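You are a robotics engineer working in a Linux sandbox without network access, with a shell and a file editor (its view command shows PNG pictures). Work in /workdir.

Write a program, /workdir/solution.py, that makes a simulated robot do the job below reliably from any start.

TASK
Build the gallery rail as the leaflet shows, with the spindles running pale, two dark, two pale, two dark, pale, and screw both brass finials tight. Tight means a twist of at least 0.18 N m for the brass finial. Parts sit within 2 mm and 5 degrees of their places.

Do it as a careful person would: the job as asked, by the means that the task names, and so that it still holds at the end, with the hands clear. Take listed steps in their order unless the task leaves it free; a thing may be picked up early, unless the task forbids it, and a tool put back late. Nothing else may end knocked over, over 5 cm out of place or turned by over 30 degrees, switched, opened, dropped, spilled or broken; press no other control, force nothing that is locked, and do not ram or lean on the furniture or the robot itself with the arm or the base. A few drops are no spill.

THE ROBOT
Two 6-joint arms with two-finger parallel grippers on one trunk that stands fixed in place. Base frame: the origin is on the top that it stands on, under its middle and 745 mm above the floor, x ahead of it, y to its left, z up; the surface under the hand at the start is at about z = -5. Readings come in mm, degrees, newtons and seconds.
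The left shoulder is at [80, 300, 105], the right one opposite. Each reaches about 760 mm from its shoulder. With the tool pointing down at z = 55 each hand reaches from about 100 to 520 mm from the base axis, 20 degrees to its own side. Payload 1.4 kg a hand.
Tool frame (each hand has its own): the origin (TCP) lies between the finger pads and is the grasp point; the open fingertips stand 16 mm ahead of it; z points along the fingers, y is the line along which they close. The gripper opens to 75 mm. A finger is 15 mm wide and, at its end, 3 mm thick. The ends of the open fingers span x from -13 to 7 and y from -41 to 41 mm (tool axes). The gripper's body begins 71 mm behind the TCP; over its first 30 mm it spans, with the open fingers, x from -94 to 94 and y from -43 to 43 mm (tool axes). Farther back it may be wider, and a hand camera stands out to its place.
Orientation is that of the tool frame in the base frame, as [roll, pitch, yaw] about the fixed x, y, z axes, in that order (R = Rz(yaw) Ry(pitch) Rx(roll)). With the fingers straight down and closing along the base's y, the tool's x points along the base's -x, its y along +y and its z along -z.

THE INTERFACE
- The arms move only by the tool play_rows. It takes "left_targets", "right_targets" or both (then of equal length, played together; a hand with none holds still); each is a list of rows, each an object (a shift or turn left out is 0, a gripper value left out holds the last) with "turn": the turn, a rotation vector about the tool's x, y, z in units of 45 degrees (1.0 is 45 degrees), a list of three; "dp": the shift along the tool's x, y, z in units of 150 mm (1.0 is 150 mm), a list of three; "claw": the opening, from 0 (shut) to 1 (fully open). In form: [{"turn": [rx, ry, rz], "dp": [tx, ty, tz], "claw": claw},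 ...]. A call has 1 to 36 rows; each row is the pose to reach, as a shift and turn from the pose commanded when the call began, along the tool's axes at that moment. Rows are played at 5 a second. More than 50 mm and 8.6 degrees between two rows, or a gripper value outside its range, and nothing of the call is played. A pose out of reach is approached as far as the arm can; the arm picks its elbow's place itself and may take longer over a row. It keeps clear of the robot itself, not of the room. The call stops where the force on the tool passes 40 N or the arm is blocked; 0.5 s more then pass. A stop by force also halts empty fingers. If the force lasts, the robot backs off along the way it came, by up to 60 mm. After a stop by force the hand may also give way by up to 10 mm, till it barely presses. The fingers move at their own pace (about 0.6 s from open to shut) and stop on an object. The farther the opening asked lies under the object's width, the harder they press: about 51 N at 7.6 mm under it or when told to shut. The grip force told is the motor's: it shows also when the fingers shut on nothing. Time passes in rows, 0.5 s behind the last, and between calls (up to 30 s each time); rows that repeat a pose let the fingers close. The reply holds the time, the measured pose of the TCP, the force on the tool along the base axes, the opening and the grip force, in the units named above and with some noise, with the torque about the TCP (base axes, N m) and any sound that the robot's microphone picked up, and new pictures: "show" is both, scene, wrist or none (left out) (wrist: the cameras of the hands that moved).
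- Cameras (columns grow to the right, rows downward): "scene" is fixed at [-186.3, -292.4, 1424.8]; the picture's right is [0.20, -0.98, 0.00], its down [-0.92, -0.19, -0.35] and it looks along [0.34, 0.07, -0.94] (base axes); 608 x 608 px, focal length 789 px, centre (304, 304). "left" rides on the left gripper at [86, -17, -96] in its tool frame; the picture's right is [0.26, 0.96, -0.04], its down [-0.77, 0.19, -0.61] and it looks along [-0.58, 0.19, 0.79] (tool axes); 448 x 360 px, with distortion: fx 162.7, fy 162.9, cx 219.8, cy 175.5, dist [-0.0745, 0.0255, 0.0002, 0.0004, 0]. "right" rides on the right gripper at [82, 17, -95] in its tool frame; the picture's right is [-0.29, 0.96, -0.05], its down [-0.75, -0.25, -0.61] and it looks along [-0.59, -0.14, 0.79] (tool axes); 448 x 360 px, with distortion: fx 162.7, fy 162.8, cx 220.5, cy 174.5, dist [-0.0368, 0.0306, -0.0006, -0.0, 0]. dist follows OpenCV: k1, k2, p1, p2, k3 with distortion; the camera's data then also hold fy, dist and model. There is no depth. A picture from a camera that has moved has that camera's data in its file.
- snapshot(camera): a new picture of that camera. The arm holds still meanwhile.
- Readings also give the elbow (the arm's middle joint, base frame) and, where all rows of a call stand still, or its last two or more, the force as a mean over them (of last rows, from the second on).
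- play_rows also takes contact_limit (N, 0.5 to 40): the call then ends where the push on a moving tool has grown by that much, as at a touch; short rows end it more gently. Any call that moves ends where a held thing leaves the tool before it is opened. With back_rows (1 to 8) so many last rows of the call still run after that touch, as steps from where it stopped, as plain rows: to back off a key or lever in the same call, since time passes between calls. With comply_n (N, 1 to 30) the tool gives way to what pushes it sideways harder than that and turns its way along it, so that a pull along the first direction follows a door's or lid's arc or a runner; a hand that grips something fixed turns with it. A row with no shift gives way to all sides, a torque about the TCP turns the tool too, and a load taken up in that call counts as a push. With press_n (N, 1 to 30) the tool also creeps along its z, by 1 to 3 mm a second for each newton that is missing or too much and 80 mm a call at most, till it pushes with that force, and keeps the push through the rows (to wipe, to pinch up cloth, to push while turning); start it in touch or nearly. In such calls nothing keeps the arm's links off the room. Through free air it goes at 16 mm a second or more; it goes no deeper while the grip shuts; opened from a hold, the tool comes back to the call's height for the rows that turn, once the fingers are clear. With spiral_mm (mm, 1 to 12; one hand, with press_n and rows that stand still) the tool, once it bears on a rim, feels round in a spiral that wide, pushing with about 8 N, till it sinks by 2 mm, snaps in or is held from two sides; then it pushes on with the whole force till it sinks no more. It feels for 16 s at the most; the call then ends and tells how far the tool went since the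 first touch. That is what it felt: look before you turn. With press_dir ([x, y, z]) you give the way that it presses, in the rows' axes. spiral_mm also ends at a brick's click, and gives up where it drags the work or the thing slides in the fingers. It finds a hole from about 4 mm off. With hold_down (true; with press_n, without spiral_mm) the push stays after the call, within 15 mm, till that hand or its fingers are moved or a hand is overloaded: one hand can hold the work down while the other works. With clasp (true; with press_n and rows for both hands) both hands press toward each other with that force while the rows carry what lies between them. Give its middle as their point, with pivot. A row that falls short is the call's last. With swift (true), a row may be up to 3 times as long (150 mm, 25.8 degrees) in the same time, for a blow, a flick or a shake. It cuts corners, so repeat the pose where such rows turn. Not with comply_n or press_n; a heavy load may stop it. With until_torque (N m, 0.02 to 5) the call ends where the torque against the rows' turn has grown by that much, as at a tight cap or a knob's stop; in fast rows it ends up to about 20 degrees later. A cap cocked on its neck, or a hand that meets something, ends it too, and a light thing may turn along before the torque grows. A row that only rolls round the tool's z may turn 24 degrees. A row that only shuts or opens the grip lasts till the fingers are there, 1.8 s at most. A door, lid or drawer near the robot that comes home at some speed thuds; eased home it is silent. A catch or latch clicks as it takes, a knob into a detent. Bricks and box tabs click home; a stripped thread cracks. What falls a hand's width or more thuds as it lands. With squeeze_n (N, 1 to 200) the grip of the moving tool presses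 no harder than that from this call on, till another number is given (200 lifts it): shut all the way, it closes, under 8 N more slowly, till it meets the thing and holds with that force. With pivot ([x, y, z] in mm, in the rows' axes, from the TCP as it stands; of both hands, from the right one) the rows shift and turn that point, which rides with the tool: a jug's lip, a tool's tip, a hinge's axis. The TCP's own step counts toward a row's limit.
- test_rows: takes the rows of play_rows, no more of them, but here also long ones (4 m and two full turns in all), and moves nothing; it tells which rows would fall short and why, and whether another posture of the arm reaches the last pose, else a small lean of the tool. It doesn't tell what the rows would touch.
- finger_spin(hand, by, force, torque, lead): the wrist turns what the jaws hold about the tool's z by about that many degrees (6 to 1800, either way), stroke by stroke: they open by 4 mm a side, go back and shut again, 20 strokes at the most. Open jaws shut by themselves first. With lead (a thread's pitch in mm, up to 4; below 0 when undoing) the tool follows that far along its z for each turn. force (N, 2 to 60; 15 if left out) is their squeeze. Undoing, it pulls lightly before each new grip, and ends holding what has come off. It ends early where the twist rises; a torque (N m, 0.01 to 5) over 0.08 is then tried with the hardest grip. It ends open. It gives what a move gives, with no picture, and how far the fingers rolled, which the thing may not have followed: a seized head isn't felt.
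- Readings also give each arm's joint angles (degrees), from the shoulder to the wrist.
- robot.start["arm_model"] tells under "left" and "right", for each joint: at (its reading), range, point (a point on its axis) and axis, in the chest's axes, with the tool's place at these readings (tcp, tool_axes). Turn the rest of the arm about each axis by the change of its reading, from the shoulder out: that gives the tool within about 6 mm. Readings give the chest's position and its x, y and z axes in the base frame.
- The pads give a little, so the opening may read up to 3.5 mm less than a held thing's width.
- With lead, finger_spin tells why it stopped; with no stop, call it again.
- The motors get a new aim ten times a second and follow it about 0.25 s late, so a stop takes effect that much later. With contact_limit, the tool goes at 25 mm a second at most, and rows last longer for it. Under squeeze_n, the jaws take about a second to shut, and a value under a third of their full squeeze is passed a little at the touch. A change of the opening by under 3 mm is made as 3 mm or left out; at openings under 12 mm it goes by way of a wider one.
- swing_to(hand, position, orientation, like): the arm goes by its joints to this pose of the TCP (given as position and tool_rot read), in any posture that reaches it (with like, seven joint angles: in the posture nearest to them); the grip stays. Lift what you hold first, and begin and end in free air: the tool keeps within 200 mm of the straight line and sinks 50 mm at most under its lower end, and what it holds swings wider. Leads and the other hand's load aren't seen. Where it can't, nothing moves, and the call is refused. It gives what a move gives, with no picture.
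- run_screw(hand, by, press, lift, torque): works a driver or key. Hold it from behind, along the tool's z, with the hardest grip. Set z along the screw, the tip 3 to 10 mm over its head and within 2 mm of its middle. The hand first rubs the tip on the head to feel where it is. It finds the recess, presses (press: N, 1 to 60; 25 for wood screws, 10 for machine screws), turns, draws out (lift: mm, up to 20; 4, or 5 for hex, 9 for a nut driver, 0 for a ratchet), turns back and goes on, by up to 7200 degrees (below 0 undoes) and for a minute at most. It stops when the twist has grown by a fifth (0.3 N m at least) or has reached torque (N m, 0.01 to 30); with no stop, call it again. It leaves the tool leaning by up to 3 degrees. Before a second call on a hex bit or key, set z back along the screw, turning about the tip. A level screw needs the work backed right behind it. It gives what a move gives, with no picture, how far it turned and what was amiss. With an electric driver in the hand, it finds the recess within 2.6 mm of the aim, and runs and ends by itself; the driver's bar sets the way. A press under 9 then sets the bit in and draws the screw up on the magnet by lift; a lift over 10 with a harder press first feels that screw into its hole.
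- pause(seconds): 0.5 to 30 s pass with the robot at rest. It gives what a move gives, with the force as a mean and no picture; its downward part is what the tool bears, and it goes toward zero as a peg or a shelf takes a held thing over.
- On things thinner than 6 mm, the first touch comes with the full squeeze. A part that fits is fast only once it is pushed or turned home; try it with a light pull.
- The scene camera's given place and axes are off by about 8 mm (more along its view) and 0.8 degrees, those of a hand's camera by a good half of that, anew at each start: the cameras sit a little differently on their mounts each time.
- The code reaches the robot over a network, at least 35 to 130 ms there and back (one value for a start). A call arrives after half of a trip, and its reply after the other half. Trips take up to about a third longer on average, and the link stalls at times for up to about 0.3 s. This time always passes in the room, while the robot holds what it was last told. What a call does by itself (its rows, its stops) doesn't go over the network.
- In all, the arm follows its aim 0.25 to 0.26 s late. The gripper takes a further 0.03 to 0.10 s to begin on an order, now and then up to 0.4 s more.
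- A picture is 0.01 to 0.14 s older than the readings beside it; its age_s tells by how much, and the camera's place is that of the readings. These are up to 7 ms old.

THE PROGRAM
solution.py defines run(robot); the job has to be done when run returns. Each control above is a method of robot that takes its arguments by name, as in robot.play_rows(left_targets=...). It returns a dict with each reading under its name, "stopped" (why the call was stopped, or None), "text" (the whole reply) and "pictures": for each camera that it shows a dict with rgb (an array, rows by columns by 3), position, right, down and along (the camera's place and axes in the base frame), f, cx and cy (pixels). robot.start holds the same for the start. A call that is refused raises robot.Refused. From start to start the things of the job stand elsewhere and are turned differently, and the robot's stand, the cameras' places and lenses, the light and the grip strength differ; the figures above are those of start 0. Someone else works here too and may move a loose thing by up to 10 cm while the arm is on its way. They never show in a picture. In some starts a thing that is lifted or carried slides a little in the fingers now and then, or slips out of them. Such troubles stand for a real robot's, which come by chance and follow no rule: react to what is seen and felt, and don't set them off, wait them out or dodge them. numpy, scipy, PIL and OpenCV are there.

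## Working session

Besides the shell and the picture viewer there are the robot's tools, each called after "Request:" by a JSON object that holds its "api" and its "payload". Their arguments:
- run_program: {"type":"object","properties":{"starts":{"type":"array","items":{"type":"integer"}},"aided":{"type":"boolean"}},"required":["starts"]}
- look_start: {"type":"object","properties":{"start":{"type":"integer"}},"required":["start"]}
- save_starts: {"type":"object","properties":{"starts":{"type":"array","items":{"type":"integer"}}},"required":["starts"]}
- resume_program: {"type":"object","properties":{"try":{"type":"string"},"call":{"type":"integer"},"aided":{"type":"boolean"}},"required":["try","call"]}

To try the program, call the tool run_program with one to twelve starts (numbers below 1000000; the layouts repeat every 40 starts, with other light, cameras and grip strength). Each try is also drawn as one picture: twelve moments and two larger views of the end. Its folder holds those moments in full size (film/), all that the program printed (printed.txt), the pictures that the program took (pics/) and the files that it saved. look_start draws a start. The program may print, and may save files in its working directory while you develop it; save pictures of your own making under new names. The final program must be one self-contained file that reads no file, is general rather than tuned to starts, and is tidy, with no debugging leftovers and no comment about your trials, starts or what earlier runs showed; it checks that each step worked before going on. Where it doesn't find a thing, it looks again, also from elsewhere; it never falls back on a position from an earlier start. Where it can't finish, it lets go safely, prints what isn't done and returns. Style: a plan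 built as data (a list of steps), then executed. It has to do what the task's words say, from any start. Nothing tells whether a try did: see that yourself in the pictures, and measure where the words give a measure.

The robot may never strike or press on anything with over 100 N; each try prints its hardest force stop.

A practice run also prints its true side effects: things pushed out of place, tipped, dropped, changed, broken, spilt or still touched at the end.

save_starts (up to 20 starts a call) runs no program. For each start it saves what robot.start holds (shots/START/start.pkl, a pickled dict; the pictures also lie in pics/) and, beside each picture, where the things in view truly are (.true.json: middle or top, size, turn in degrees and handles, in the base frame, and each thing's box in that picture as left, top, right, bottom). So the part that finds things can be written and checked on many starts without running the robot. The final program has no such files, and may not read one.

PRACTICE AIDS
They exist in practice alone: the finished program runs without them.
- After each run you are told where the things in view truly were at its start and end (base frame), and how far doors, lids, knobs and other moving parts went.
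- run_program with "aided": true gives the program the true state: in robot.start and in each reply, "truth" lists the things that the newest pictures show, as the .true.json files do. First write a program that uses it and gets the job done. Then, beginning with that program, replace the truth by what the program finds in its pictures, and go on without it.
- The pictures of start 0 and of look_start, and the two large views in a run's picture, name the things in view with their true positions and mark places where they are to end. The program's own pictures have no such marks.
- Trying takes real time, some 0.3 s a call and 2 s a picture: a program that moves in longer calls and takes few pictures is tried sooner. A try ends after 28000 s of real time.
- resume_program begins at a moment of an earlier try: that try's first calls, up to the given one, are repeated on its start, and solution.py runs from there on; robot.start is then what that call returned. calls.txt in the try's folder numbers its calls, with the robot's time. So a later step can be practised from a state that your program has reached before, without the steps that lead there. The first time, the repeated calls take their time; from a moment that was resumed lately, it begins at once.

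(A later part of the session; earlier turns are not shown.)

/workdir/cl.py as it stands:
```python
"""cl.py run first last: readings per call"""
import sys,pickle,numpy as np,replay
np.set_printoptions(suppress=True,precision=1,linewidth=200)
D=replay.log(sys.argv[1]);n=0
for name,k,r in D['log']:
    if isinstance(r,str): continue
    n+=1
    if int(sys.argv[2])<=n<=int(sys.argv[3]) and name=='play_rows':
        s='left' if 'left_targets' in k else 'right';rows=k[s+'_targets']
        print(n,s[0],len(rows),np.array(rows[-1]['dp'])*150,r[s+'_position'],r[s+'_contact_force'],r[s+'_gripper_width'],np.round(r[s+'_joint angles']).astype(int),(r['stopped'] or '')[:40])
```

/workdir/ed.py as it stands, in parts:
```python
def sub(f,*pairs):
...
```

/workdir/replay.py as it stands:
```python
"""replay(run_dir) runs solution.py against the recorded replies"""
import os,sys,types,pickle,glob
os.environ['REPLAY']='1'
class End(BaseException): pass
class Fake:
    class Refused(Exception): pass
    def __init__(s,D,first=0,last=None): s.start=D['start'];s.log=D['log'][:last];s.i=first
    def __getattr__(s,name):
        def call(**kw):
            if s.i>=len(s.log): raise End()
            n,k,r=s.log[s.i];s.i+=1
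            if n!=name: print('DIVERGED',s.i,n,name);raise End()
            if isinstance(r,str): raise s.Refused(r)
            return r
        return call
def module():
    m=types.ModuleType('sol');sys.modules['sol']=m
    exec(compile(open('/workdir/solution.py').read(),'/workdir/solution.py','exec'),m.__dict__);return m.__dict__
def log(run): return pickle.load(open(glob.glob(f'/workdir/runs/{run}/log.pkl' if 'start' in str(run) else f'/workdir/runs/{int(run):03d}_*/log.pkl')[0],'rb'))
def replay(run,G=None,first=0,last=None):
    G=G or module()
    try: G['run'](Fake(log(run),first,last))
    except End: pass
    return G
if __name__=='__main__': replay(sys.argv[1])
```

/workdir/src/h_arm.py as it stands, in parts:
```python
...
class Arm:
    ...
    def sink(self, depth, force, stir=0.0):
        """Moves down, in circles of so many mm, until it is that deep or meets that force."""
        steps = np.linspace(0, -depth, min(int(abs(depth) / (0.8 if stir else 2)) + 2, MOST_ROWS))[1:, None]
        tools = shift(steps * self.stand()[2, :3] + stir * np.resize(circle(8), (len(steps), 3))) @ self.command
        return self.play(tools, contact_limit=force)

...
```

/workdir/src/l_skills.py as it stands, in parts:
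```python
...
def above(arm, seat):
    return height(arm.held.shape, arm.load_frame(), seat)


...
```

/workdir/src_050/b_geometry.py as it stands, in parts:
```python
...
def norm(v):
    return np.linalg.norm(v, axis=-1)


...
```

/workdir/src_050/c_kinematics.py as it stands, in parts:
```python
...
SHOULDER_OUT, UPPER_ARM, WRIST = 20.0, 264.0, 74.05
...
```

```bash
cd /workdir && ./tr 053_start161 380 452 "PECK|route|TROUBLE|hunted|gripped|watch|REPLY" 140;  python cl.py 053_start161 495 530; ./tr 053_start161 495 530 "aim" 100; python - <<'E'
import replay,numpy as np
D=replay.log('053_start161');n=0
for name,k,r in D['log']:
    if isinstance(r,str): continue
    n+=1
    if 495<n<537 and r.get('truth') and name=='play_rows': print(n,[(t['centre'],t['tilt']) for t in r['truth'] if 'spindle' in t['name'] and np.linalg.norm(np.array(t['centre'][:2])-(210,-256))<15])
E
```

```text
380 PECK 2 -13.25 [-0.2, 0.0, 0.1]
387 route spindle 18.46 left 5 [140. 0. -15.]
395 gripped 12.7 [-0.06 0.05 0.0 -0.9 -0.0 0.8] T[5.5 2.3 -1.2]0
403 PECK 0 -2.27 [-0.7, 0.5, 1.7]
416 PECK 1 -0.25 [-0.8, -0.7, 0.4]
419 watch 7 [48.05 64.71 180.0] [-109.5 -77.6 42.0]
436 PECK 2 -1.43 [-0.1, 1.1, 1.6]
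452 PECK 3 -0.44 [-0.8, 1.1, 2.0]
496 l 1 [ 5.9 -0.1  1.4] [193.8, -290.9, 122.0] [0.8, -1.5, -0.7] 12.7 [ 78  31   0  94 -17  96   6] 
499 l 1 [ 1.6  0.4 -0.2] [193.1, -290.5, 121.5] [-0.2, -1.2, 0.0] 12.7 [ 78  31   0  94 -17  96   6] 
502 l 1 [ 0.3 -0.6 -0.4] [193.1, -290.1, 120.5] [0.6, -1.9, -0.2] 12.7 [ 78  31   0  94 -17  96   6] 
505 l 12 [21.1  1.3  6.8] [192.4, -290.5, 111.0] [-1.2, 2.1, 2.3] 12.7 [ 78  32   0  97 -21  96   6] 
508 l 3 [-13.1  -0.9  -3.7] [192.2, -290.2, 111.5] [1.2, -1.1, -1.1] 12.7 [ 78  32   0  97 -21  96   6] 
509 l 2 [-15.4  -1.8  -3.9] [192.1, -290.6, 121.8] [0.7, 0.1, -0.7] 12.7 [ 78  31   0  95 -18  96   6] 
512 l 1 [ 5.8 -2.3  1.9] [189.9, -291.2, 122.5] [-0.3, -0.7, 0.5] 12.7 [ 79  31   0  94 -17  96   6] 
515 l 13 [23.3  1.   7.5] [190.9, -292.7, 111.8] [-0.5, 2.1, 1.4] 12.7 [ 79  32   0  96 -22  96   6] 
518 l 4 [-16.4   0.5  -3.8] [191.9, -292.2, 112.5] [-0.1, 0.8, -0.6] 12.7 [ 79  32   0  96 -21  96   6] 
519 l 2 [-14.4  -0.6  -5. ] [190.5, -292.6, 123.0] [0.2, -1.2, -0.8] 12.7 [ 79  31   0  94 -18  96   6] 
522 l 1 [5.1 1.8 3.5] [194.1, -293.1, 124.1] [-0.7, 3.0, 0.0] 12.7 [ 78  31   0  94 -19  96   6] 
525 l 1 [1.8 0.8 1.3] [194.9, -293.3, 123.1] [0.2, 1.1, 0.9] 12.7 [ 78  32   0  94 -19  96   5] 
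528 l 1 [ 1.8  0.3 -0.2] [193.9, -294.2, 122.0] [-0.6, 0.4, 0.6] 12.7 [ 78  32   0  94 -19  96   6] 
498 aim 1.61 [0.19 -0.1 -0.1]
501 aim 1.17 [0.38 0.2 -0.0]
504 aim 0.6 [-0.51 -0.97 0.3]
514 aim 0.34 [0.17 -0.0 -0.0]
524 aim 1.69 [-0.86 -1.0 0.7]
527 aim 1.87 [1.34 0.6 -0.4]
530 aim 2.28 [-0.87 -1.7 0.7]
496 []
499 []
502 []
505 []
508 []
509 []
512 []
515 []
518 []
519 []
522 []
525 []
528 []
531 []
534 []
```

```bash
cd /workdir && python - <<'E'
import replay,numpy as np
D=replay.log('053_start161');n=0
for name,k,r in D['log']:
    if isinstance(r,str): continue
    n+=1
    if 396<n<640 and name=='play_rows' and 'contact_limit' in k:
        s='left' if 'left_targets' in k else 'right'
        print(n,np.round(np.linalg.norm(k[s+'_targets'][-1]['dp'])*150),r[s+'_position'],r[s+'_contact_force'],(r['stopped'] or '')[:20],[(t['centre'],t['tilt']) for t in r['truth'] if 'spindle' in t['name'] and np.linalg.norm(np.array(t['centre'][:2])-(201,-295))<15])
E
```

```text
402 21.0 [190.5, -295.9, 112.3] [-0.7, 0.5, 1.7]  [([202.0, -298.0, 65.0], 2)]
415 18.0 [194.0, -292.0, 114.2] [-0.8, -0.7, 0.4]  [([202.0, -294.0, 67.0], 2)]
434 24.0 [190.5, -294.2, 112.7] [-0.1, 1.1, 1.6]  [([201.0, -297.0, 66.0], 0)]
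450 21.0 [190.5, -293.3, 113.6] [-0.8, 1.1, 2.0]  [([201.0, -297.0, 67.0], 1)]
469 25.0 [192.2, -298.5, 113.9] [0.5, 1.0, 2.1]  [([203.0, -304.0, 67.0], 3)]
489 19.0 [194.8, -291.1, 113.3] [-0.6, -0.1, 2.3]  [([203.0, -296.0, 66.0], 1)]
505 22.0 [192.4, -290.5, 111.0] [-1.2, 2.1, 2.3]  [([202.0, -295.0, 64.0], 1)]
515 25.0 [190.9, -292.7, 111.8] [-0.5, 2.1, 1.4]  [([201.0, -296.0, 65.0], 0)]
534 22.0 [194.0, -298.5, 113.8] [-0.1, 0.4, 1.8]  [([204.0, -303.0, 67.0], 1)]
554 22.0 [196.2, -293.2, 113.4] [-0.3, -0.4, 2.4]  [([206.0, -299.0, 67.0], 3)]
564 25.0 [191.2, -294.1, 111.2] [-1.2, 1.6, 3.4]  [([202.0, -297.0, 64.0], 2)]
574 21.0 [190.0, -294.3, 113.1] [1.0, 1.5, 1.8]  [([200.0, -298.0, 66.0], 1)]
582 17.0 [347.0, 515.1, 28.9] [1.2, -0.4, 3.1]  []
589 29.0 [354.7, 500.0, 50.3] [0.5, 0.4, 0.2]  []
591 23.0 [350.3, 506.9, 32.8] [-0.7, 1.3, 0.0]  []
606 30.0 [325.1, 501.4, 41.8] [-0.3, -0.3, 0.9]  []
608 23.0 [324.2, 504.2, 18.9] [3.4, 0.6, 1.4]  []
614 16.0 [207.4, 469.6, 17.9] [0.5, -1.9, 6.8]  []
621 28.0 [247.4, 452.4, 32.6] [-2.6, -0.4, 0.1]  []
623 22.0 [238.1, 456.6, 15.7] [1.4, -0.5, 1.3]  []
631 19.0 [193.3, -290.5, 102.9] [0.2, -1.8, 0.3]  [([202.0, -296.0, 56.0], 1)]
633 15.0 [193.3, -291.8, 98.9] [-1.6, 5.1, 4.3]  [([202.0, -297.0, 53.0], 2)]
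```

```bash
cd /workdir && grep -n "LEAD_IN =\|LEAD_IN,.*=" src/*.py; PYTHONPATH=/workdir python - <<'E'
from ed import sub
sub('l','''        arm.sink(above(arm, seat) - mouth + min(16, 2.2 * mouth), 9)''','''        arm.sink(above(arm, seat) - mouth + min(16 + 3 * number, 2.2 * mouth, 28), 9)''')
sub('c','(-52, 0, WRIST, 40)','(-52, 0, WRIST, 46)')
sub('o','ATTEMPTS = 7','ATTEMPTS = 10')
E
python build.py; sed -n 1,60p src/d_shapes.py
```

```text
src/d_shapes.py:140:LEAD_IN, PITCH = 5.0, 1.0       # how far a finial slips over its rod unturned, and how far a turn takes it
2707 lines

# ----------------------------------------------------------------------------- the things of the job

def creases(pieces, rounded):
    """Points strewn along the pieces' edges, the edges' directions, and the normals of the two faces at each."""
    edges = []
    for hull, corner in itertools.product(map(ConvexHull, pieces), range(3)):
        start, end = (hull.points[hull.simplices[:, corner - back]] for back in (1, 2))
        edges.append([start, end - start, hull.equations[:, :3], hull.equations[hull.neighbors[:, corner], :3]])
    starts, ways, one, other = np.concatenate(edges, 1)
    lengths = np.cumsum((np.abs(ways[:, 2]) if rounded else norm(ways)) * (angle_between(one, other) > 1))
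    numbers = np.arange(400 if rounded else 80) + 0.5
    chosen = np.searchsorted(lengths, numbers / len(numbers) * lengths[-1])
    points = starts[chosen] + ways[chosen] * (numbers[:, None] * 0.618 % 1)
    return points, unit(ways[chosen]), one[chosen], other[chosen]


@dataclass(eq=False)
class Shape:
    """A kind of thing.  Its frame stands on the middle of its foot, with z along its axis."""
    name: str
    colour: str                 # which of a view's colour maps shows it
    pieces: list                # corner points of its convex pieces
    boxes: list                 # what a hand must keep clear of
    stances: list               # how it can rest, as its frame in a level frame on the table
    twins: np.ndarray           # the turns that leave it looking the same
    marks: tuple = ()           # rims of holes: points, the ways into the holes, the faces they are in

    def __post_init__(self):
        corners = np.vstack(self.pieces)
        self.bounds = box(corners.min(0), corners.max(0))
        self.middle, self.size = origin(self.bounds.frame), 2 * self.bounds.half
        count = 40 + int(self.size.max() / 4)
        rim = self.bounds.along_edges(count)
        self.around = self.middle + rim + np.sign(rim) * (np.abs(rim) == self.bounds.half) * self.depths(count)
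        rim = self.bounds.along_edges(count)
        nearest = corners[norm(rim[:, None] + self.middle - corners).argmin(1)] - self.middle
        rim = rim if len(self.pieces) == 1 else nearest
        self.inside = self.middle + np.sign(rim) * np.maximum(np.abs(rim) - self.depths(count), 0)
        radius = max(self.size.min() / 2, 3)
        tip = self.bounds.half * (self.size == self.size.max()) * (1 - radius / self.size.max())
        self.balls = ball_row(self.middle - tip, self.middle + tip, np.median(self.bounds.half) * 1.15,
                              int(self.size.max() / radius / 1.5) + 1)
        self.creases = creases(self.pieces, rounded=len(self.pieces[0]) > 8)

    def depths(self, count):
        """Distances from the surface for probes, from close to it to as far as suits the size."""
        return np.geomspace(2, 4 + np.median(self.size) / 4, count)[:, None]

    def busy_parts(self):
        """Convex pieces that cover the edges which it shows; of large things, the faces stay free."""
        if self.size.max() < 150 or len(self.pieces) > 1:
            return self.pieces
        return [self.pieces[0][[corner, corner | bit, corner]]
                for corner in range(8) for bit in (1, 2, 4) if not corner & bit]


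@dataclass(eq=False)
class Thing:
    shape: Shape
```

Request:
{"api": "run_program", "payload": {"starts": [83,84,85,86,87,88], "aided": true}}

```text
start 83: the program ran to its end; ended at 1278 s after 798 calls; force stops 0; side effects: none; picture: runs/054_start83/film.png
truly, at the start (base frame, mm): ash spindle middle [277.0, 22.0, 49.0], turned 2.0 degrees; walnut spindle middle [245.0, -8.0, 49.0], turned 44.0 degrees; walnut spindle middle [179.0, 0.0, 49.0], turned 133.0 degrees; ash spindle middle [213.0, -37.0, 49.0], turned -65.0 degrees; ash spindle middle [180.0, -67.0, 49.0], turned -25.0 degrees; walnut spindle middle [244.0, 59.0, 49.0], turned -134.0 degrees; walnut spindle middle [211.0, 29.0, 49.0], turned 25.0 degrees; ash spindle middle [146.0, -30.0, 49.0], turned 137.0 degrees; gallery post middle [583.0, -653.0, 37.0], turned -81.0 degrees; gallery post middle [469.0, -619.0, 37.0], turned 15.0 degrees; top rail middle [546.0, -179.0, 7.0], turned -55.0 degrees; brass finial middle [330.0, -303.0, 12.0], turned -89.0 degrees; brass finial middle [334.0, -536.0, 12.0], turned 144.0 degrees; gallery rail leaflet middle [687.0, -112.0, 131.0], turned -52.0 degrees; spindle block middle [212.0, -4.0, 11.0], turned -47.0 degrees; post block middle [725.0, -465.0, 29.0], turned -108.0 degrees
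truly, at the end (base frame, mm): ash spindle middle [311.0, -146.0, 53.0], turned -109.0 degrees; walnut spindle middle [336.0, -178.0, 53.0], turned -4.0 degrees; walnut spindle middle [458.0, -335.0, 53.0], turned 55.0 degrees; ash spindle middle [385.0, -241.0, 53.0], turned -138.0 degrees; ash spindle middle [409.0, -272.0, 53.0], turned -96.0 degrees; walnut spindle middle [360.0, -209.0, 53.0], turned 130.0 degrees; walnut spindle middle [434.0, -304.0, 53.0], turned -79.0 degrees; ash spindle middle [483.0, -367.0, 53.0], turned 10.0 degrees; gallery post middle [508.0, -398.0, 48.0], turned -53.0 degrees; gallery post middle [286.0, -114.0, 48.0], turned 128.0 degrees; top rail middle [397.0, -257.0, 95.0], turned -52.0 degrees; brass finial middle [508.0, -398.0, 120.0], turned -105.0 degrees; brass finial middle [286.0, -114.0, 120.0], turned -90.0 degrees
The gallery rail is built and both finials are tight.

start 84: the program ran to its end; ended at 1115 s after 620 calls; force stops 0; side effects: none; picture: runs/054_start84/film.png
truly, at the start (base frame, mm): ash spindle middle [339.0, 414.0, 49.0], turned -38.0 degrees; walnut spindle middle [313.0, 379.0, 49.0], turned -111.0 degrees; walnut spindle middle [261.0, 307.0, 49.0], turned 84.0 degrees; ash spindle middle [247.0, 372.0, 49.0], turned -63.0 degrees; ash spindle middle [273.0, 408.0, 49.0], turned 41.0 degrees; walnut spindle middle [299.0, 444.0, 49.0], turned 94.0 degrees; walnut spindle middle [287.0, 343.0, 49.0], turned -82.0 degrees; ash spindle middle [221.0, 337.0, 49.0], turned -171.0 degrees; gallery post middle [286.0, -288.0, 37.0], turned 89.0 degrees; gallery post middle [363.0, -390.0, 37.0], turned 143.0 degrees; top rail middle [435.0, -8.0, 7.0], turned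 112.0 degrees; brass finial middle [477.0, -471.0, 12.0], turned -58.0 degrees; brass finial middle [587.0, -260.0, 12.0], turned -80.0 degrees; post block middle [396.0, -307.0, 11.0], turned -26.0 degrees; spindle block middle [280.0, 375.0, 11.0], turned -36.0 degrees
truly, at the end (base frame, mm): ash spindle middle [249.0, 144.0, 53.0], turned -136.0 degrees; walnut spindle middle [269.0, 66.0, 53.0], turned 161.0 degrees; walnut spindle middle [308.0, -89.0, 53.0], turned -17.0 degrees; ash spindle middle [288.0, -11.0, 53.0], turned -179.0 degrees; ash spindle middle [278.0, 27.0, 53.0], turned -67.0 degrees; walnut spindle middle [259.0, 105.0, 53.0], turned -4.0 degrees; walnut spindle middle [298.0, -50.0, 53.0], turned -150.0 degrees; ash spindle middle [317.0, -128.0, 53.0], turned 55.0 degrees; gallery post middle [327.0, -167.0, 48.0], turned 14.0 degrees; gallery post middle [240.0, 183.0, 48.0], turned -166.0 degrees; top rail middle [283.0, 8.0, 95.0], turned 104.0 degrees; brass finial middle [327.0, -167.0, 120.0], turned -76.0 degrees; brass finial middle [239.0, 182.0, 120.0], turned -78.0 degrees; spindle block middle [280.0, 376.0, 11.0], turned -36.0 degrees; post block middle [396.0, -307.0, 11.0], turned -26.0 degrees
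The gallery rail is built and both finials are tight.

start 85: the program ran to its end; ended at 1095 s after 627 calls; force stops 0; side effects: none; picture: runs/054_start85/film.png
truly, at the start (base frame, mm): ash spindle middle [399.0, 130.0, 50.0], turned -107.0 degrees; walnut spindle middle [340.0, 99.0, 50.0], turned -115.0 degrees; walnut spindle middle [423.0, 68.0, 50.0], turned -143.0 degrees; ash spindle middle [440.0, 115.0, 50.0], turned 132.0 degrees; ash spindle middle [358.0, 146.0, 50.0], turned -124.0 degrees; walnut spindle middle [381.0, 83.0, 50.0], turned -85.0 degrees; walnut spindle middle [299.0, 114.0, 50.0], turned 26.0 degrees; ash spindle middle [317.0, 161.0, 50.0], turned 118.0 degrees; gallery post middle [90.0, -469.0, 38.0], turned -150.0 degrees; top rail middle [440.0, -186.0, 8.0], turned -98.0 degrees; brass finial middle [147.0, -612.0, 13.0], turned -128.0 degrees; brass finial middle [201.0, -350.0, 13.0], turned -170.0 degrees; spindle block middle [370.0, 115.0, 12.0], turned -111.0 degrees; gallery rail leaflet middle [595.0, -203.0, 132.0], turned -91.0 degrees; post block middle [249.0, -639.0, 12.0], turned -126.0 degrees
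truly, at the end (base frame, mm): ash spindle middle [242.0, -394.0, 54.0], turned 105.0 degrees; walnut spindle middle [271.0, -196.0, 54.0], turned -89.0 degrees; walnut spindle middle [248.0, -354.0, 54.0], turned 92.0 degrees; ash spindle middle [283.0, -117.0, 54.0], turned 70.0 degrees; ash spindle middle [260.0, -275.0, 54.0], turned 157.0 degrees; walnut spindle middle [254.0, -315.0, 54.0], turned 178.0 degrees; walnut spindle middle [277.0, -157.0, 54.0], turned 54.0 degrees; ash spindle middle [266.0, -236.0, 54.0], turned 137.0 degrees; gallery post middle [237.0, -434.0, 49.0], turned -9.0 degrees; gallery post middle [289.0, -78.0, 49.0], turned 172.0 degrees; top rail middle [262.0, -255.0, 96.0], turned -98.0 degrees; brass finial middle [237.0, -434.0, 121.0], turned -162.0 degrees; post block middle [249.0, -639.0, 12.0], turned -126.0 degrees; spice drawer middle [264.0, 912.0, 21.0], turned -98.0 degrees
The gallery rail is built and both finials are tight.

start 86: the program ran to its end; ended at 1056 s after 609 calls; force stops 0; side effects: none; picture: runs/054_start86/film.png
truly, at the start (base frame, mm): ash spindle middle [485.0, 250.0, 46.0], turned -146.0 degrees; walnut spindle middle [398.0, 237.0, 46.0], turned -120.0 degrees; walnut spindle middle [406.0, 187.0, 46.0], turned 132.0 degrees; ash spindle middle [449.0, 194.0, 46.0], turned 101.0 degrees; ash spindle middle [441.0, 244.0, 46.0], turned 104.0 degrees; walnut spindle middle [492.0, 201.0, 46.0], turned -82.0 degrees; walnut spindle middle [354.0, 230.0, 46.0], turned -43.0 degrees; ash spindle middle [362.0, 181.0, 46.0], turned 96.0 degrees; gallery post middle [207.0, -174.0, 34.0], turned 62.0 degrees; gallery post middle [321.0, -448.0, 34.0], turned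 -53.0 degrees; top rail middle [500.0, -170.0, 4.0], turned -76.0 degrees; brass finial middle [238.0, -243.0, 9.0], turned -99.0 degrees; brass finial middle [265.0, -370.0, 9.0], turned 141.0 degrees; spindle block middle [423.0, 216.0, 8.0], turned -81.0 degrees; post block middle [425.0, -477.0, 8.0], turned 70.0 degrees; gallery rail leaflet middle [667.0, -151.0, 128.0], turned -83.0 degrees
truly, at the end (base frame, mm): ash spindle middle [331.0, 25.0, 50.0], turned 143.0 degrees; walnut spindle middle [340.0, -55.0, 50.0], turned 163.0 degrees; walnut spindle middle [358.0, -213.0, 50.0], turned 105.0 degrees; ash spindle middle [363.0, -253.0, 50.0], turned 23.0 degrees; ash spindle middle [345.0, -94.0, 50.0], turned 55.0 degrees; walnut spindle middle [336.0, -15.0, 50.0], turned -146.0 degrees; walnut spindle middle [354.0, -174.0, 50.0], turned -71.0 degrees; ash spindle middle [349.0, -134.0, 50.0], turned 2.0 degrees; gallery post middle [327.0, 65.0, 45.0], turned 98.0 degrees; gallery post middle [367.0, -293.0, 45.0], turned 8.0 degrees; top rail middle [347.0, -115.0, 92.0], turned -83.0 degrees; brass finial middle [327.0, 65.0, 117.0], turned -147.0 degrees; brass finial middle [367.0, -293.0, 117.0], turned 167.0 degrees; post block middle [425.0, -477.0, 8.0], turned 70.0 degrees
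The gallery rail is built and both finials are tight.

start 87: the program ran to its end; ended at 1160 s after 646 calls; force stops 0; side effects: none; picture: runs/054_start87/film.png
truly, at the start (base frame, mm): ash spindle middle [446.0, 205.0, 46.0], turned 117.0 degrees; walnut spindle middle [490.0, 201.0, 46.0], turned 167.0 degrees; walnut spindle middle [359.0, 214.0, 46.0], turned 174.0 degrees; ash spindle middle [407.0, 260.0, 46.0], turned 5.0 degrees; ash spindle middle [451.0, 255.0, 46.0], turned -13.0 degrees; walnut spindle middle [364.0, 264.0, 46.0], turned 75.0 degrees; walnut spindle middle [403.0, 210.0, 46.0], turned 141.0 degrees; ash spindle middle [495.0, 251.0, 46.0], turned 71.0 degrees; gallery post middle [460.0, -487.0, 8.0], turned 128.0 degrees; gallery post middle [231.0, -380.0, 34.0], turned -146.0 degrees; top rail middle [473.0, -124.0, 4.0], turned -95.0 degrees; brass finial middle [109.0, -465.0, 9.0], turned 120.0 degrees; brass finial middle [216.0, -243.0, 9.0], turned -53.0 degrees; spindle block middle [427.0, 233.0, 8.0], turned -96.0 degrees; post block middle [374.0, -439.0, 8.0], turned -101.0 degrees; gallery rail leaflet middle [622.0, -212.0, 128.0], turned -95.0 degrees
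truly, at the end (base frame, mm): ash spindle middle [279.0, -267.0, 50.0], turned 59.0 degrees; walnut spindle middle [308.0, -29.0, 50.0], turned 87.0 degrees; walnut spindle middle [289.0, -188.0, 50.0], turned 98.0 degrees; ash spindle middle [294.0, -148.0, 50.0], turned -65.0 degrees; ash spindle middle [298.0, -108.0, 50.0], turned -76.0 degrees; walnut spindle middle [303.0, -69.0, 50.0], turned 14.0 degrees; walnut spindle middle [284.0, -228.0, 50.0], turned 82.0 degrees; ash spindle middle [313.0, 11.0, 50.0], turned -23.0 degrees; gallery post middle [275.0, -307.0, 45.0], turned 83.0 degrees; gallery post middle [317.0, 50.0, 45.0], turned -96.0 degrees; top rail middle [296.0, -129.0, 92.0], turned -97.0 degrees; brass finial middle [274.0, -307.0, 117.0], turned 146.0 degrees; brass finial middle [317.0, 50.0, 117.0], turned -116.0 degrees; post block middle [374.0, -439.0, 8.0], turned -101.0 degrees; spindle block middle [426.0, 233.0, 8.0], turned -96.0 degrees
Trying to put the left finial on its rod: the finial does not show where it was.
The gallery rail is built and both finials are tight.

start 88: the program ran to its end; ended at 1121 s after 630 calls; force stops 0; side effects: none; picture: runs/054_start88/film.png
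truly, at the start (base frame, mm): ash spindle middle [421.0, 545.0, 41.0], turned -157.0 degrees; walnut spindle middle [326.0, 508.0, 41.0], turned -81.0 degrees; walnut spindle middle [283.0, 514.0, 41.0], turned -90.0 degrees; ash spindle middle [370.0, 502.0, 41.0], turned 133.0 degrees; ash spindle middle [333.0, 557.0, 41.0], turned -5.0 degrees; walnut spindle middle [290.0, 564.0, 41.0], turned 32.0 degrees; walnut spindle middle [377.0, 551.0, 41.0], turned 128.0 degrees; ash spindle middle [413.0, 495.0, 41.0], turned 3.0 degrees; gallery post middle [262.0, 118.0, 29.0], turned -65.0 degrees; gallery post middle [124.0, -2.0, 29.0], turned -33.0 degrees; top rail middle [494.0, 156.0, -2.0], turned -102.0 degrees; brass finial middle [454.0, -81.0, 3.0], turned 157.0 degrees; brass finial middle [505.0, -118.0, 3.0], turned -98.0 degrees; post block middle [350.0, -160.0, 20.0], turned -151.0 degrees; spindle block middle [352.0, 529.0, 2.0], turned -98.0 degrees
truly, at the end (base frame, mm): ash spindle middle [392.0, 318.0, 45.0], turned 156.0 degrees; walnut spindle middle [377.0, 239.0, 45.0], turned -161.0 degrees; walnut spindle middle [355.0, 121.0, 45.0], turned 164.0 degrees; ash spindle middle [362.0, 160.0, 45.0], turned 25.0 degrees; ash spindle middle [340.0, 42.0, 45.0], turned -56.0 degrees; walnut spindle middle [347.0, 82.0, 45.0], turned -61.0 degrees; walnut spindle middle [384.0, 278.0, 45.0], turned 87.0 degrees; ash spindle middle [370.0, 200.0, 45.0], turned -50.0 degrees; gallery post middle [399.0, 357.0, 40.0], turned -11.0 degrees; gallery post middle [333.0, 3.0, 40.0], turned -11.0 degrees; top rail middle [366.0, 180.0, 86.0], turned -101.0 degrees; brass finial middle [332.0, 3.0, 111.0], turned -175.0 degrees; brass finial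 middle [399.0, 357.0, 111.0], turned 148.0 degrees; spindle block middle [351.0, 529.0, 2.0], turned -98.0 degrees
The gallery rail is built and both finials are tight.
```

```bash
cd /workdir; ./sm 054; python ck.py 054; for d in runs/054_* runs/053_*; do grep -B2 tightened $d/trace.txt >/dev/null; grep -E "stroke|tightened" $d/trace.txt | grep -B2 tightened | grep -v '^--' | sed -E 's/^\[[0-9]+ [0-9]+s\] //; s/ +/ /g' | awk '/stroke/{printf "%s %s %s%s%s | ", $2,$3,$4,$5,$6} /tightened/{print $2}'; done
```

```text
== 054_start83 calls 798 pecks 23 routes 15: The gallery rail is built and both finials are tight.
== 054_start84 calls 620 pecks 17 routes 13: The gallery rail is built and both finials are tight.
== 054_start85 calls 627 pecks 16 routes 13: The gallery rail is built and both finials are tight.
== 054_start86 calls 609 pecks 15 routes 13: The gallery rail is built and both finials are tight.
== 054_start87 calls 646 pecks 15 routes 15: The gallery rail is built and both finials are tight.
453  the finial does not show where it was 413
== 054_start88 calls 630 pecks 13 routes 15: The gallery rail is built and both finials are tight.
054_start83 awwaawwa off 1.2 tilt 0
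054_start84 awwaawwa off 1.4 tilt 0
054_start85 awwaawwa off 1.5 tilt 0
054_start86 awwaawwa off 1.1 tilt 0
054_start87 awwaawwa off 1.1 tilt 0
054_start88 awwaawwa off 1.4 tilt 0
15.51 True [-0.31,0.27,-0.06] | 4.0 True [0.24,0.0,0.03] | 2124.15
118.3 True [-0.16,0.01,-0.1] | 5.26 True [0.16,0.04,-0.04] | 2140.79
213.8 True [-0.02,-0.02,-0.02] | 4.58 True [-0.02,0.07,-0.09] | 2126.74
22.37 True [0.15,-0.28,-0.06] | 6.02 True [0.18,-0.06,-0.06] | 2130.58
29.99 True [-0.17,0.07,-0.06] | 7.9 True [0.17,-0.09,-0.02] | 2137.13
211.1 True [0.12,0.1,-0.07] | 6.6 True [0.0,-0.14,-0.01] | 2127.09
62.93 True [-0.27,-0.12,-0.06] | 6.81 True [0.1,0.01,-0.07] | 2125.31
16.57 True [0.09,-0.01,-0.05] | 5.74 True [0.14,-0.07,-0.04] | 2125.82
85.69 True [-0.16,0.19,-0.02] | 6.18 True [-0.09,-0.13,-0.01] | 2129.71
168.72 True [0.05,0.05,-0.05] | 9.61 True [0.02,0.06,-0.13] | 2123.69
96.61 True [-0.16,-0.06,-0.02] | 5.74 True [-0.09,-0.06,-0.04] | 2128.55
57.86 True [-0.05,0.06,0.0] | 5.54 True [0.11,0.02,0.0] | 2131.85
14.4 True [0.08,-0.08,-0.08] | 6.3 True [0.04,-0.04,0.01] | 2124.28
224.8 True [-0.09,0.28,-0.05] | 0.5 True [0.11,0.06,-0.04] | 2138.81
61.5 True [0.05,-0.2,0.0] | 6.1 True [0.06,-0.11,-0.02] | 2127.9
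105.82 True [0.1,0.12,-0.03] | 6.72 True [0.23,0.26,-0.04] | 2152.38
13.79 True [-0.08,-0.17,-0.03] | 9.99 True [0.2,0.23,-0.06] | 2122.98
210.75 True [-0.02,-0.04,0.0] | 11.02 True [0.04,0.0,-0.01] | 2126.08
86.92 True [-0.11,0.04,-0.03] | 6.0 True [-0.01,0.06,-0.06] | 2129.13
32.66 True [-0.07,0.09,-0.03] | 7.44 True [-0.05,0.07,-0.04] | 2143.45
12.02 True [0.19,0.03,0.02] | 5.8 True [0.2,-0.05,-0.04] | 2122.54
97.77 True [0.03,0.02,-0.02] | 4.67 True [0.05,-0.16,-0.02] | 2227.71
187.05 True [0.04,-0.07,-0.03] | 6.02 True [-0.02,0.05,-0.05] | 2128.91
18.8 True [0.01,-0.19,0.02] | 11.8 True [0.05,0.03,-0.02] | 2127.23
```

Request:
{"api": "run_program", "payload": {"starts": [89,90,91,92,93,94], "aided": true}}

```text
start 89: the program ran to its end; ended at 1134 s after 594 calls; force stops 0; side effects: none; picture: runs/055_start89/film.png
truly, at the start (base frame, mm): ash spindle middle [418.0, 261.0, 45.0], turned -145.0 degrees; walnut spindle middle [331.0, 249.0, 45.0], turned -55.0 degrees; walnut spindle middle [288.0, 244.0, 45.0], turned -119.0 degrees; ash spindle middle [368.0, 305.0, 45.0], turned 48.0 degrees; ash spindle middle [281.0, 293.0, 45.0], turned 54.0 degrees; walnut spindle middle [412.0, 310.0, 45.0], turned -163.0 degrees; walnut spindle middle [325.0, 299.0, 45.0], turned -108.0 degrees; ash spindle middle [375.0, 255.0, 45.0], turned -154.0 degrees; gallery post middle [278.0, -424.0, 33.0], turned -60.0 degrees; gallery post middle [432.0, -207.0, 33.0], turned -142.0 degrees; top rail middle [214.0, -57.0, 3.0], turned 88.0 degrees; brass finial middle [295.0, -523.0, 8.0], turned -8.0 degrees; brass finial middle [282.0, -363.0, 8.0], turned -25.0 degrees; spindle block middle [350.0, 277.0, 7.0], turned -83.0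 degrees; post block middle [488.0, -451.0, 7.0], turned -35.0 degrees; gallery rail leaflet middle [605.0, 42.0, 127.0], turned -86.0 degrees
truly, at the end (base frame, mm): ash spindle middle [331.0, 55.0, 49.0], turned 139.0 degrees; walnut spindle middle [329.0, -185.0, 49.0], turned -32.0 degrees; walnut spindle middle [329.0, -145.0, 49.0], turned 144.0 degrees; ash spindle middle [330.0, -65.0, 49.0], turned 4.0 degrees; ash spindle middle [329.0, -225.0, 49.0], turned 80.0 degrees; walnut spindle middle [330.0, 15.0, 49.0], turned 128.0 degrees; walnut spindle middle [330.0, -25.0, 49.0], turned 167.0 degrees; ash spindle middle [330.0, -105.0, 49.0], turned 160.0 degrees; gallery post middle [331.0, 95.0, 44.0], turned 90.0 degrees; gallery post middle [329.0, -265.0, 44.0], turned -90.0 degrees; top rail middle [330.0, -85.0, 91.0], turned 90.0 degrees; brass finial middle [331.0, 95.0, 116.0], turned -49.0 degrees; brass finial middle [329.0, -265.0, 116.0], turned -143.0 degrees; spindle block middle [349.0, 277.0, 7.0], turned -83.0 degrees; post block middle [488.0, -451.0, 7.0], turned -35.0 degrees
Trying to put the left finial on its rod: the finial does not show where it was.
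The gallery rail is built and both finials are tight.

start 90: the program ran to its end; ended at 1060 s after 638 calls; force stops 0; side effects: none; picture: runs/055_start90/film.png
truly, at the start (base frame, mm): ash spindle middle [134.0, 92.0, 45.0], turned 81.0 degrees; walnut spindle middle [222.0, 101.0, 45.0], turned 177.0 degrees; walnut spindle middle [178.0, 96.0, 45.0], turned 53.0 degrees; ash spindle middle [261.0, 155.0, 45.0], turned -5.0 degrees; ash spindle middle [217.0, 150.0, 45.0], turned 64.0 degrees; walnut spindle middle [129.0, 141.0, 45.0], turned -19.0 degrees; walnut spindle middle [266.0, 105.0, 45.0], turned 101.0 degrees; ash spindle middle [173.0, 146.0, 45.0], turned 92.0 degrees; gallery post middle [432.0, -655.0, 33.0], turned 53.0 degrees; gallery post middle [417.0, -558.0, 33.0], turned 86.0 degrees; top rail middle [487.0, -247.0, 2.0], turned -71.0 degrees; brass finial middle [482.0, -675.0, 7.0], turned -3.0 degrees; brass finial middle [264.0, -435.0, 7.0], turned 59.0 degrees; spindle block middle [197.0, 123.0, 6.0], turned -84.0 degrees; post block middle [478.0, -510.0, 6.0], turned -32.0 degrees
truly, at the end (base frame, mm): ash spindle middle [344.0, -195.0, 49.0], turned -35.0 degrees; walnut spindle middle [336.0, -156.0, 49.0], turned 131.0 degrees; walnut spindle middle [369.0, -313.0, 49.0], turned -72.0 degrees; ash spindle middle [319.0, -78.0, 49.0], turned -77.0 degrees; ash spindle middle [378.0, -352.0, 49.0], turned 10.0 degrees; walnut spindle middle [361.0, -274.0, 49.0], turned -170.0 degrees; walnut spindle middle [327.0, -117.0, 49.0], turned 77.0 degrees; ash spindle middle [352.0, -234.0, 49.0], turned 31.0 degrees; gallery post middle [310.0, -39.0, 44.0], turned 103.0 degrees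; gallery post middle [386.0, -391.0, 44.0], turned 102.0 degrees; top rail middle [348.0, -214.0, 90.0], turned -78.0 degrees; brass finial middle [386.0, -391.0, 115.0], turned -127.0 degrees; brass finial middle [310.0, -39.0, 115.0], turned -94.0 degrees; post block middle [478.0, -510.0, 6.0], turned -32.0 degrees
The gallery rail is built and both finials are tight.

start 91: the program ran to its end; ended at 1119 s after 637 calls; force stops 0; side effects: none; picture: runs/055_start91/film.png
truly, at the start (base frame, mm): ash spindle middle [367.0, 311.0, 49.0], turned 96.0 degrees; walnut spindle middle [330.0, 335.0, 49.0], turned -148.0 degrees; walnut spindle middle [284.0, 425.0, 49.0], turned 42.0 degrees; ash spindle middle [320.0, 401.0, 49.0], turned 101.0 degrees; ash spindle middle [357.0, 377.0, 49.0], turned 23.0 degrees; walnut spindle middle [293.0, 359.0, 49.0], turned -81.0 degrees; walnut spindle middle [394.0, 353.0, 49.0], turned 100.0 degrees; ash spindle middle [256.0, 383.0, 49.0], turned 174.0 degrees; gallery post middle [296.0, -84.0, 38.0], turned -88.0 degrees; gallery post middle [359.0, -245.0, 38.0], turned -139.0 degrees; top rail middle [444.0, 56.0, 7.0], turned -82.0 degrees; brass finial middle [593.0, -135.0, 12.0], turned 156.0 degrees; brass finial middle [182.0, -211.0, 12.0], turned 40.0 degrees; spindle block middle [325.0, 368.0, 11.0], turned -123.0 degrees; post block middle [500.0, -310.0, 11.0], turned -117.0 degrees; gallery rail leaflet middle [597.0, 117.0, 132.0], turned -82.0 degrees
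truly, at the end (base frame, mm): ash spindle middle [305.0, 138.0, 53.0], turned 18.0 degrees; walnut spindle middle [319.0, 59.0, 53.0], turned 147.0 degrees; walnut spindle middle [341.0, -59.0, 53.0], turned -78.0 degrees; ash spindle middle [334.0, -19.0, 53.0], turned 11.0 degrees; ash spindle middle [326.0, 20.0, 53.0], turned -67.0 degrees; walnut spindle middle [348.0, -98.0, 53.0], turned 155.0 degrees; walnut spindle middle [312.0, 99.0, 53.0], turned 40.0 degrees; ash spindle middle [355.0, -138.0, 53.0], turned 21.0 degrees; gallery post middle [297.0, 177.0, 49.0], turned 11.0 degrees; gallery post middle [362.0, -177.0, 49.0], turned -80.0 degrees; top rail middle [330.0, 0.0, 95.0], turned -80.0 degrees; brass finial middle [362.0, -177.0, 120.0], turned -141.0 degrees; brass finial middle [298.0, 177.0, 120.0], turned -153.0 degrees; spindle block middle [324.0, 367.0, 11.0], turned -123.0 degrees
The gallery rail is built and both finials are tight.

start 92: the program ran to its end; ended at 1090 s after 670 calls; force stops 0; side effects: none; picture: runs/055_start92/film.png
truly, at the start (base frame, mm): ash spindle middle [379.0, 77.0, 50.0], turned -120.0 degrees; walnut spindle middle [375.0, 127.0, 50.0], turned 86.0 degrees; walnut spindle middle [247.0, 68.0, 50.0], turned -107.0 degrees; ash spindle middle [288.0, 121.0, 50.0], turned -92.0 degrees; ash spindle middle [335.0, 74.0, 50.0], turned 164.0 degrees; walnut spindle middle [331.0, 124.0, 50.0], turned -143.0 degrees; walnut spindle middle [291.0, 71.0, 50.0], turned 83.0 degrees; ash spindle middle [244.0, 118.0, 50.0], turned 8.0 degrees; gallery post middle [182.0, -288.0, 38.0], turned 48.0 degrees; gallery post middle [239.0, -700.0, 38.0], turned 79.0 degrees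; top rail middle [410.0, -172.0, 7.0], turned 88.0 degrees; brass finial middle [253.0, -489.0, 12.0], turned -19.0 degrees; brass finial middle [124.0, -605.0, 12.0], turned -148.0 degrees; gallery rail leaflet middle [553.0, -305.0, 132.0], turned -88.0 degrees; spindle block middle [311.0, 97.0, 11.0], turned -86.0 degrees; post block middle [395.0, -587.0, 29.0], turned -82.0 degrees
truly, at the end (base frame, mm): ash spindle middle [301.0, -71.0, 54.0], turned 173.0 degrees; walnut spindle middle [300.0, -111.0, 54.0], turned 51.0 degrees; walnut spindle middle [299.0, -151.0, 54.0], turned -94.0 degrees; ash spindle middle [292.0, -351.0, 54.0], turned -162.0 degrees; ash spindle middle [297.0, -191.0, 54.0], turned 123.0 degrees; walnut spindle middle [294.0, -311.0, 54.0], turned 134.0 degrees; walnut spindle middle [295.0, -271.0, 54.0], turned 9.0 degrees; ash spindle middle [296.0, -231.0, 54.0], turned 26.0 degrees; gallery post middle [291.0, -391.0, 49.0], turned 178.0 degrees; gallery post middle [302.0, -31.0, 49.0], turned -90.0 degrees; top rail middle [296.0, -211.0, 95.0], turned 88.0 degrees; brass finial middle [302.0, -31.0, 120.0], turned 178.0 degrees; brass finial middle [291.0, -391.0, 120.0], turned -141.0 degrees; post block middle [395.0, -587.0, 29.0], turned -82.0 degrees
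The gallery rail is built and both finials are tight.

start 93: the program ran to its end; ended at 1059 s after 594 calls; force stops 0; side effects: none; picture: runs/055_start93/film.png
truly, at the start (base frame, mm): ash spindle middle [296.0, 187.0, 43.0], turned -176.0 degrees; walnut spindle middle [306.0, 138.0, 43.0], turned 8.0 degrees; walnut spindle middle [263.0, 130.0, 43.0], turned 119.0 degrees; ash spindle middle [219.0, 121.0, 43.0], turned 109.0 degrees; ash spindle middle [176.0, 113.0, 43.0], turned -44.0 degrees; walnut spindle middle [210.0, 170.0, 43.0], turned -72.0 degrees; walnut spindle middle [253.0, 179.0, 43.0], turned 122.0 degrees; ash spindle middle [166.0, 162.0, 43.0], turned 135.0 degrees; gallery post middle [545.0, -394.0, 31.0], turned -92.0 degrees; gallery post middle [329.0, -520.0, 31.0], turned 0.0 degrees; top rail middle [518.0, -163.0, 1.0], turned -81.0 degrees; brass finial middle [628.0, -430.0, 6.0], turned 157.0 degrees; brass finial middle [359.0, -341.0, 6.0], turned -9.0 degrees; spindle block middle [236.0, 150.0, 5.0], turned -79.0 degrees; post block middle [524.0, -529.0, 5.0], turned -103.0 degrees; gallery rail leaflet middle [680.0, -153.0, 126.0], turned -83.0 degrees
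truly, at the end (base frame, mm): ash spindle middle [340.0, -28.0, 47.0], turned 127.0 degrees; walnut spindle middle [348.0, -67.0, 47.0], turned -23.0 degrees; walnut spindle middle [356.0, -106.0, 47.0], turned 158.0 degrees; ash spindle middle [364.0, -145.0, 47.0], turned 139.0 degrees; ash spindle middle [373.0, -184.0, 47.0], turned -119.0 degrees; walnut spindle middle [389.0, -262.0, 47.0], turned -143.0 degrees; walnut spindle middle [381.0, -223.0, 47.0], turned 45.0 degrees; ash spindle middle [397.0, -302.0, 47.0], turned 77.0 degrees; gallery post middle [332.0, 12.0, 42.0], turned -79.0 degrees; gallery post middle [405.0, -341.0, 42.0], turned 102.0 degrees; top rail middle [369.0, -164.0, 89.0], turned -78.0 degrees; brass finial middle [405.0, -341.0, 114.0], turned -146.0 degrees; brass finial middle [332.0, 12.0, 114.0], turned 175.0 degrees; spindle block middle [236.0, 150.0, 5.0], turned -78.0 degrees; post block middle [524.0, -529.0, 5.0], turned -103.0 degrees
The gallery rail is built and both finials are tight.

start 94: the program ran to its end; ended at 1230 s after 701 calls; force stops 0; side effects: none; picture: runs/055_start94/film.png
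truly, at the start (base frame, mm): ash spindle middle [201.0, 612.0, 47.0], turned -59.0 degrees; walnut spindle middle [328.0, 549.0, 47.0], turned -56.0 degrees; walnut spindle middle [240.0, 558.0, 47.0], turned 129.0 degrees; ash spindle middle [196.0, 562.0, 47.0], turned 87.0 degrees; ash spindle middle [284.0, 553.0, 47.0], turned -176.0 degrees; walnut spindle middle [333.0, 599.0, 47.0], turned 61.0 degrees; walnut spindle middle [289.0, 603.0, 47.0], turned 18.0 degrees; ash spindle middle [245.0, 607.0, 47.0], turned -53.0 degrees; gallery post middle [255.0, 187.0, 35.0], turned -113.0 degrees; gallery post middle [502.0, 24.0, 35.0], turned 168.0 degrees; top rail middle [458.0, 292.0, 4.0], turned -86.0 degrees; brass finial middle [177.0, 287.0, 9.0], turned 28.0 degrees; brass finial middle [146.0, 152.0, 9.0], turned 44.0 degrees; gallery rail leaflet middle [610.0, 262.0, 129.0], turned -93.0 degrees; post block middle [435.0, -85.0, 8.0], turned -90.0 degrees; spindle block middle [264.0, 580.0, 8.0], turned -96.0 degrees
truly, at the end (base frame, mm): gallery post middle [308.0, 120.0, 46.0], turned -92.0 degrees; gallery post middle [327.0, 479.0, 46.0], turned -92.0 degrees; top rail middle [317.0, 299.0, 92.0], turned -93.0 degrees; brass finial middle [308.0, 120.0, 117.0], turned 94.0 degrees; brass finial middle [327.0, 479.0, 117.0], turned -102.0 degrees; spindle block middle [264.0, 580.0, 8.0], turned -96.0 degrees; long divider middle [318.0, -857.0, 25.0], turned -3.0 degrees; short divider middle [315.0, -907.0, 25.0], turned -3.0 degrees
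Trying to put the right finial on its rod: the finial does not show where it was.
The gallery rail is built and both finials are tight.
```

```bash
cd /workdir; ./sm 055; python ck.py 055; cp -r src src_055
```

```text
== 055_start89 calls 594 pecks 15 routes 14: The gallery rail is built and both finials are tight.
407  the finial does not show where it was 408
== 055_start90 calls 638 pecks 15 routes 13: The gallery rail is built and both finials are tight.
== 055_start91 calls 637 pecks 15 routes 15: The gallery rail is built and both finials are tight.
== 055_start92 calls 670 pecks 18 routes 13: The gallery rail is built and both finials are tight.
== 055_start93 calls 594 pecks 13 routes 14: The gallery rail is built and both finials are tight.
== 055_start94 calls 701 pecks 18 routes 16: The gallery rail is built and both finials are tight.
530  the finial does not show where it was 429
055_start89 awwaawwa off 0.7 tilt 0
055_start90 awwaawwa off 1.4 tilt 0
055_start91 awwaawwa off 1.5 tilt 0
055_start92 awwaawwa off 1.1 tilt 0
055_start93 awwaawwa off 0.8 tilt 0
055_start94 awwaawwa off 1.1 tilt 0
```

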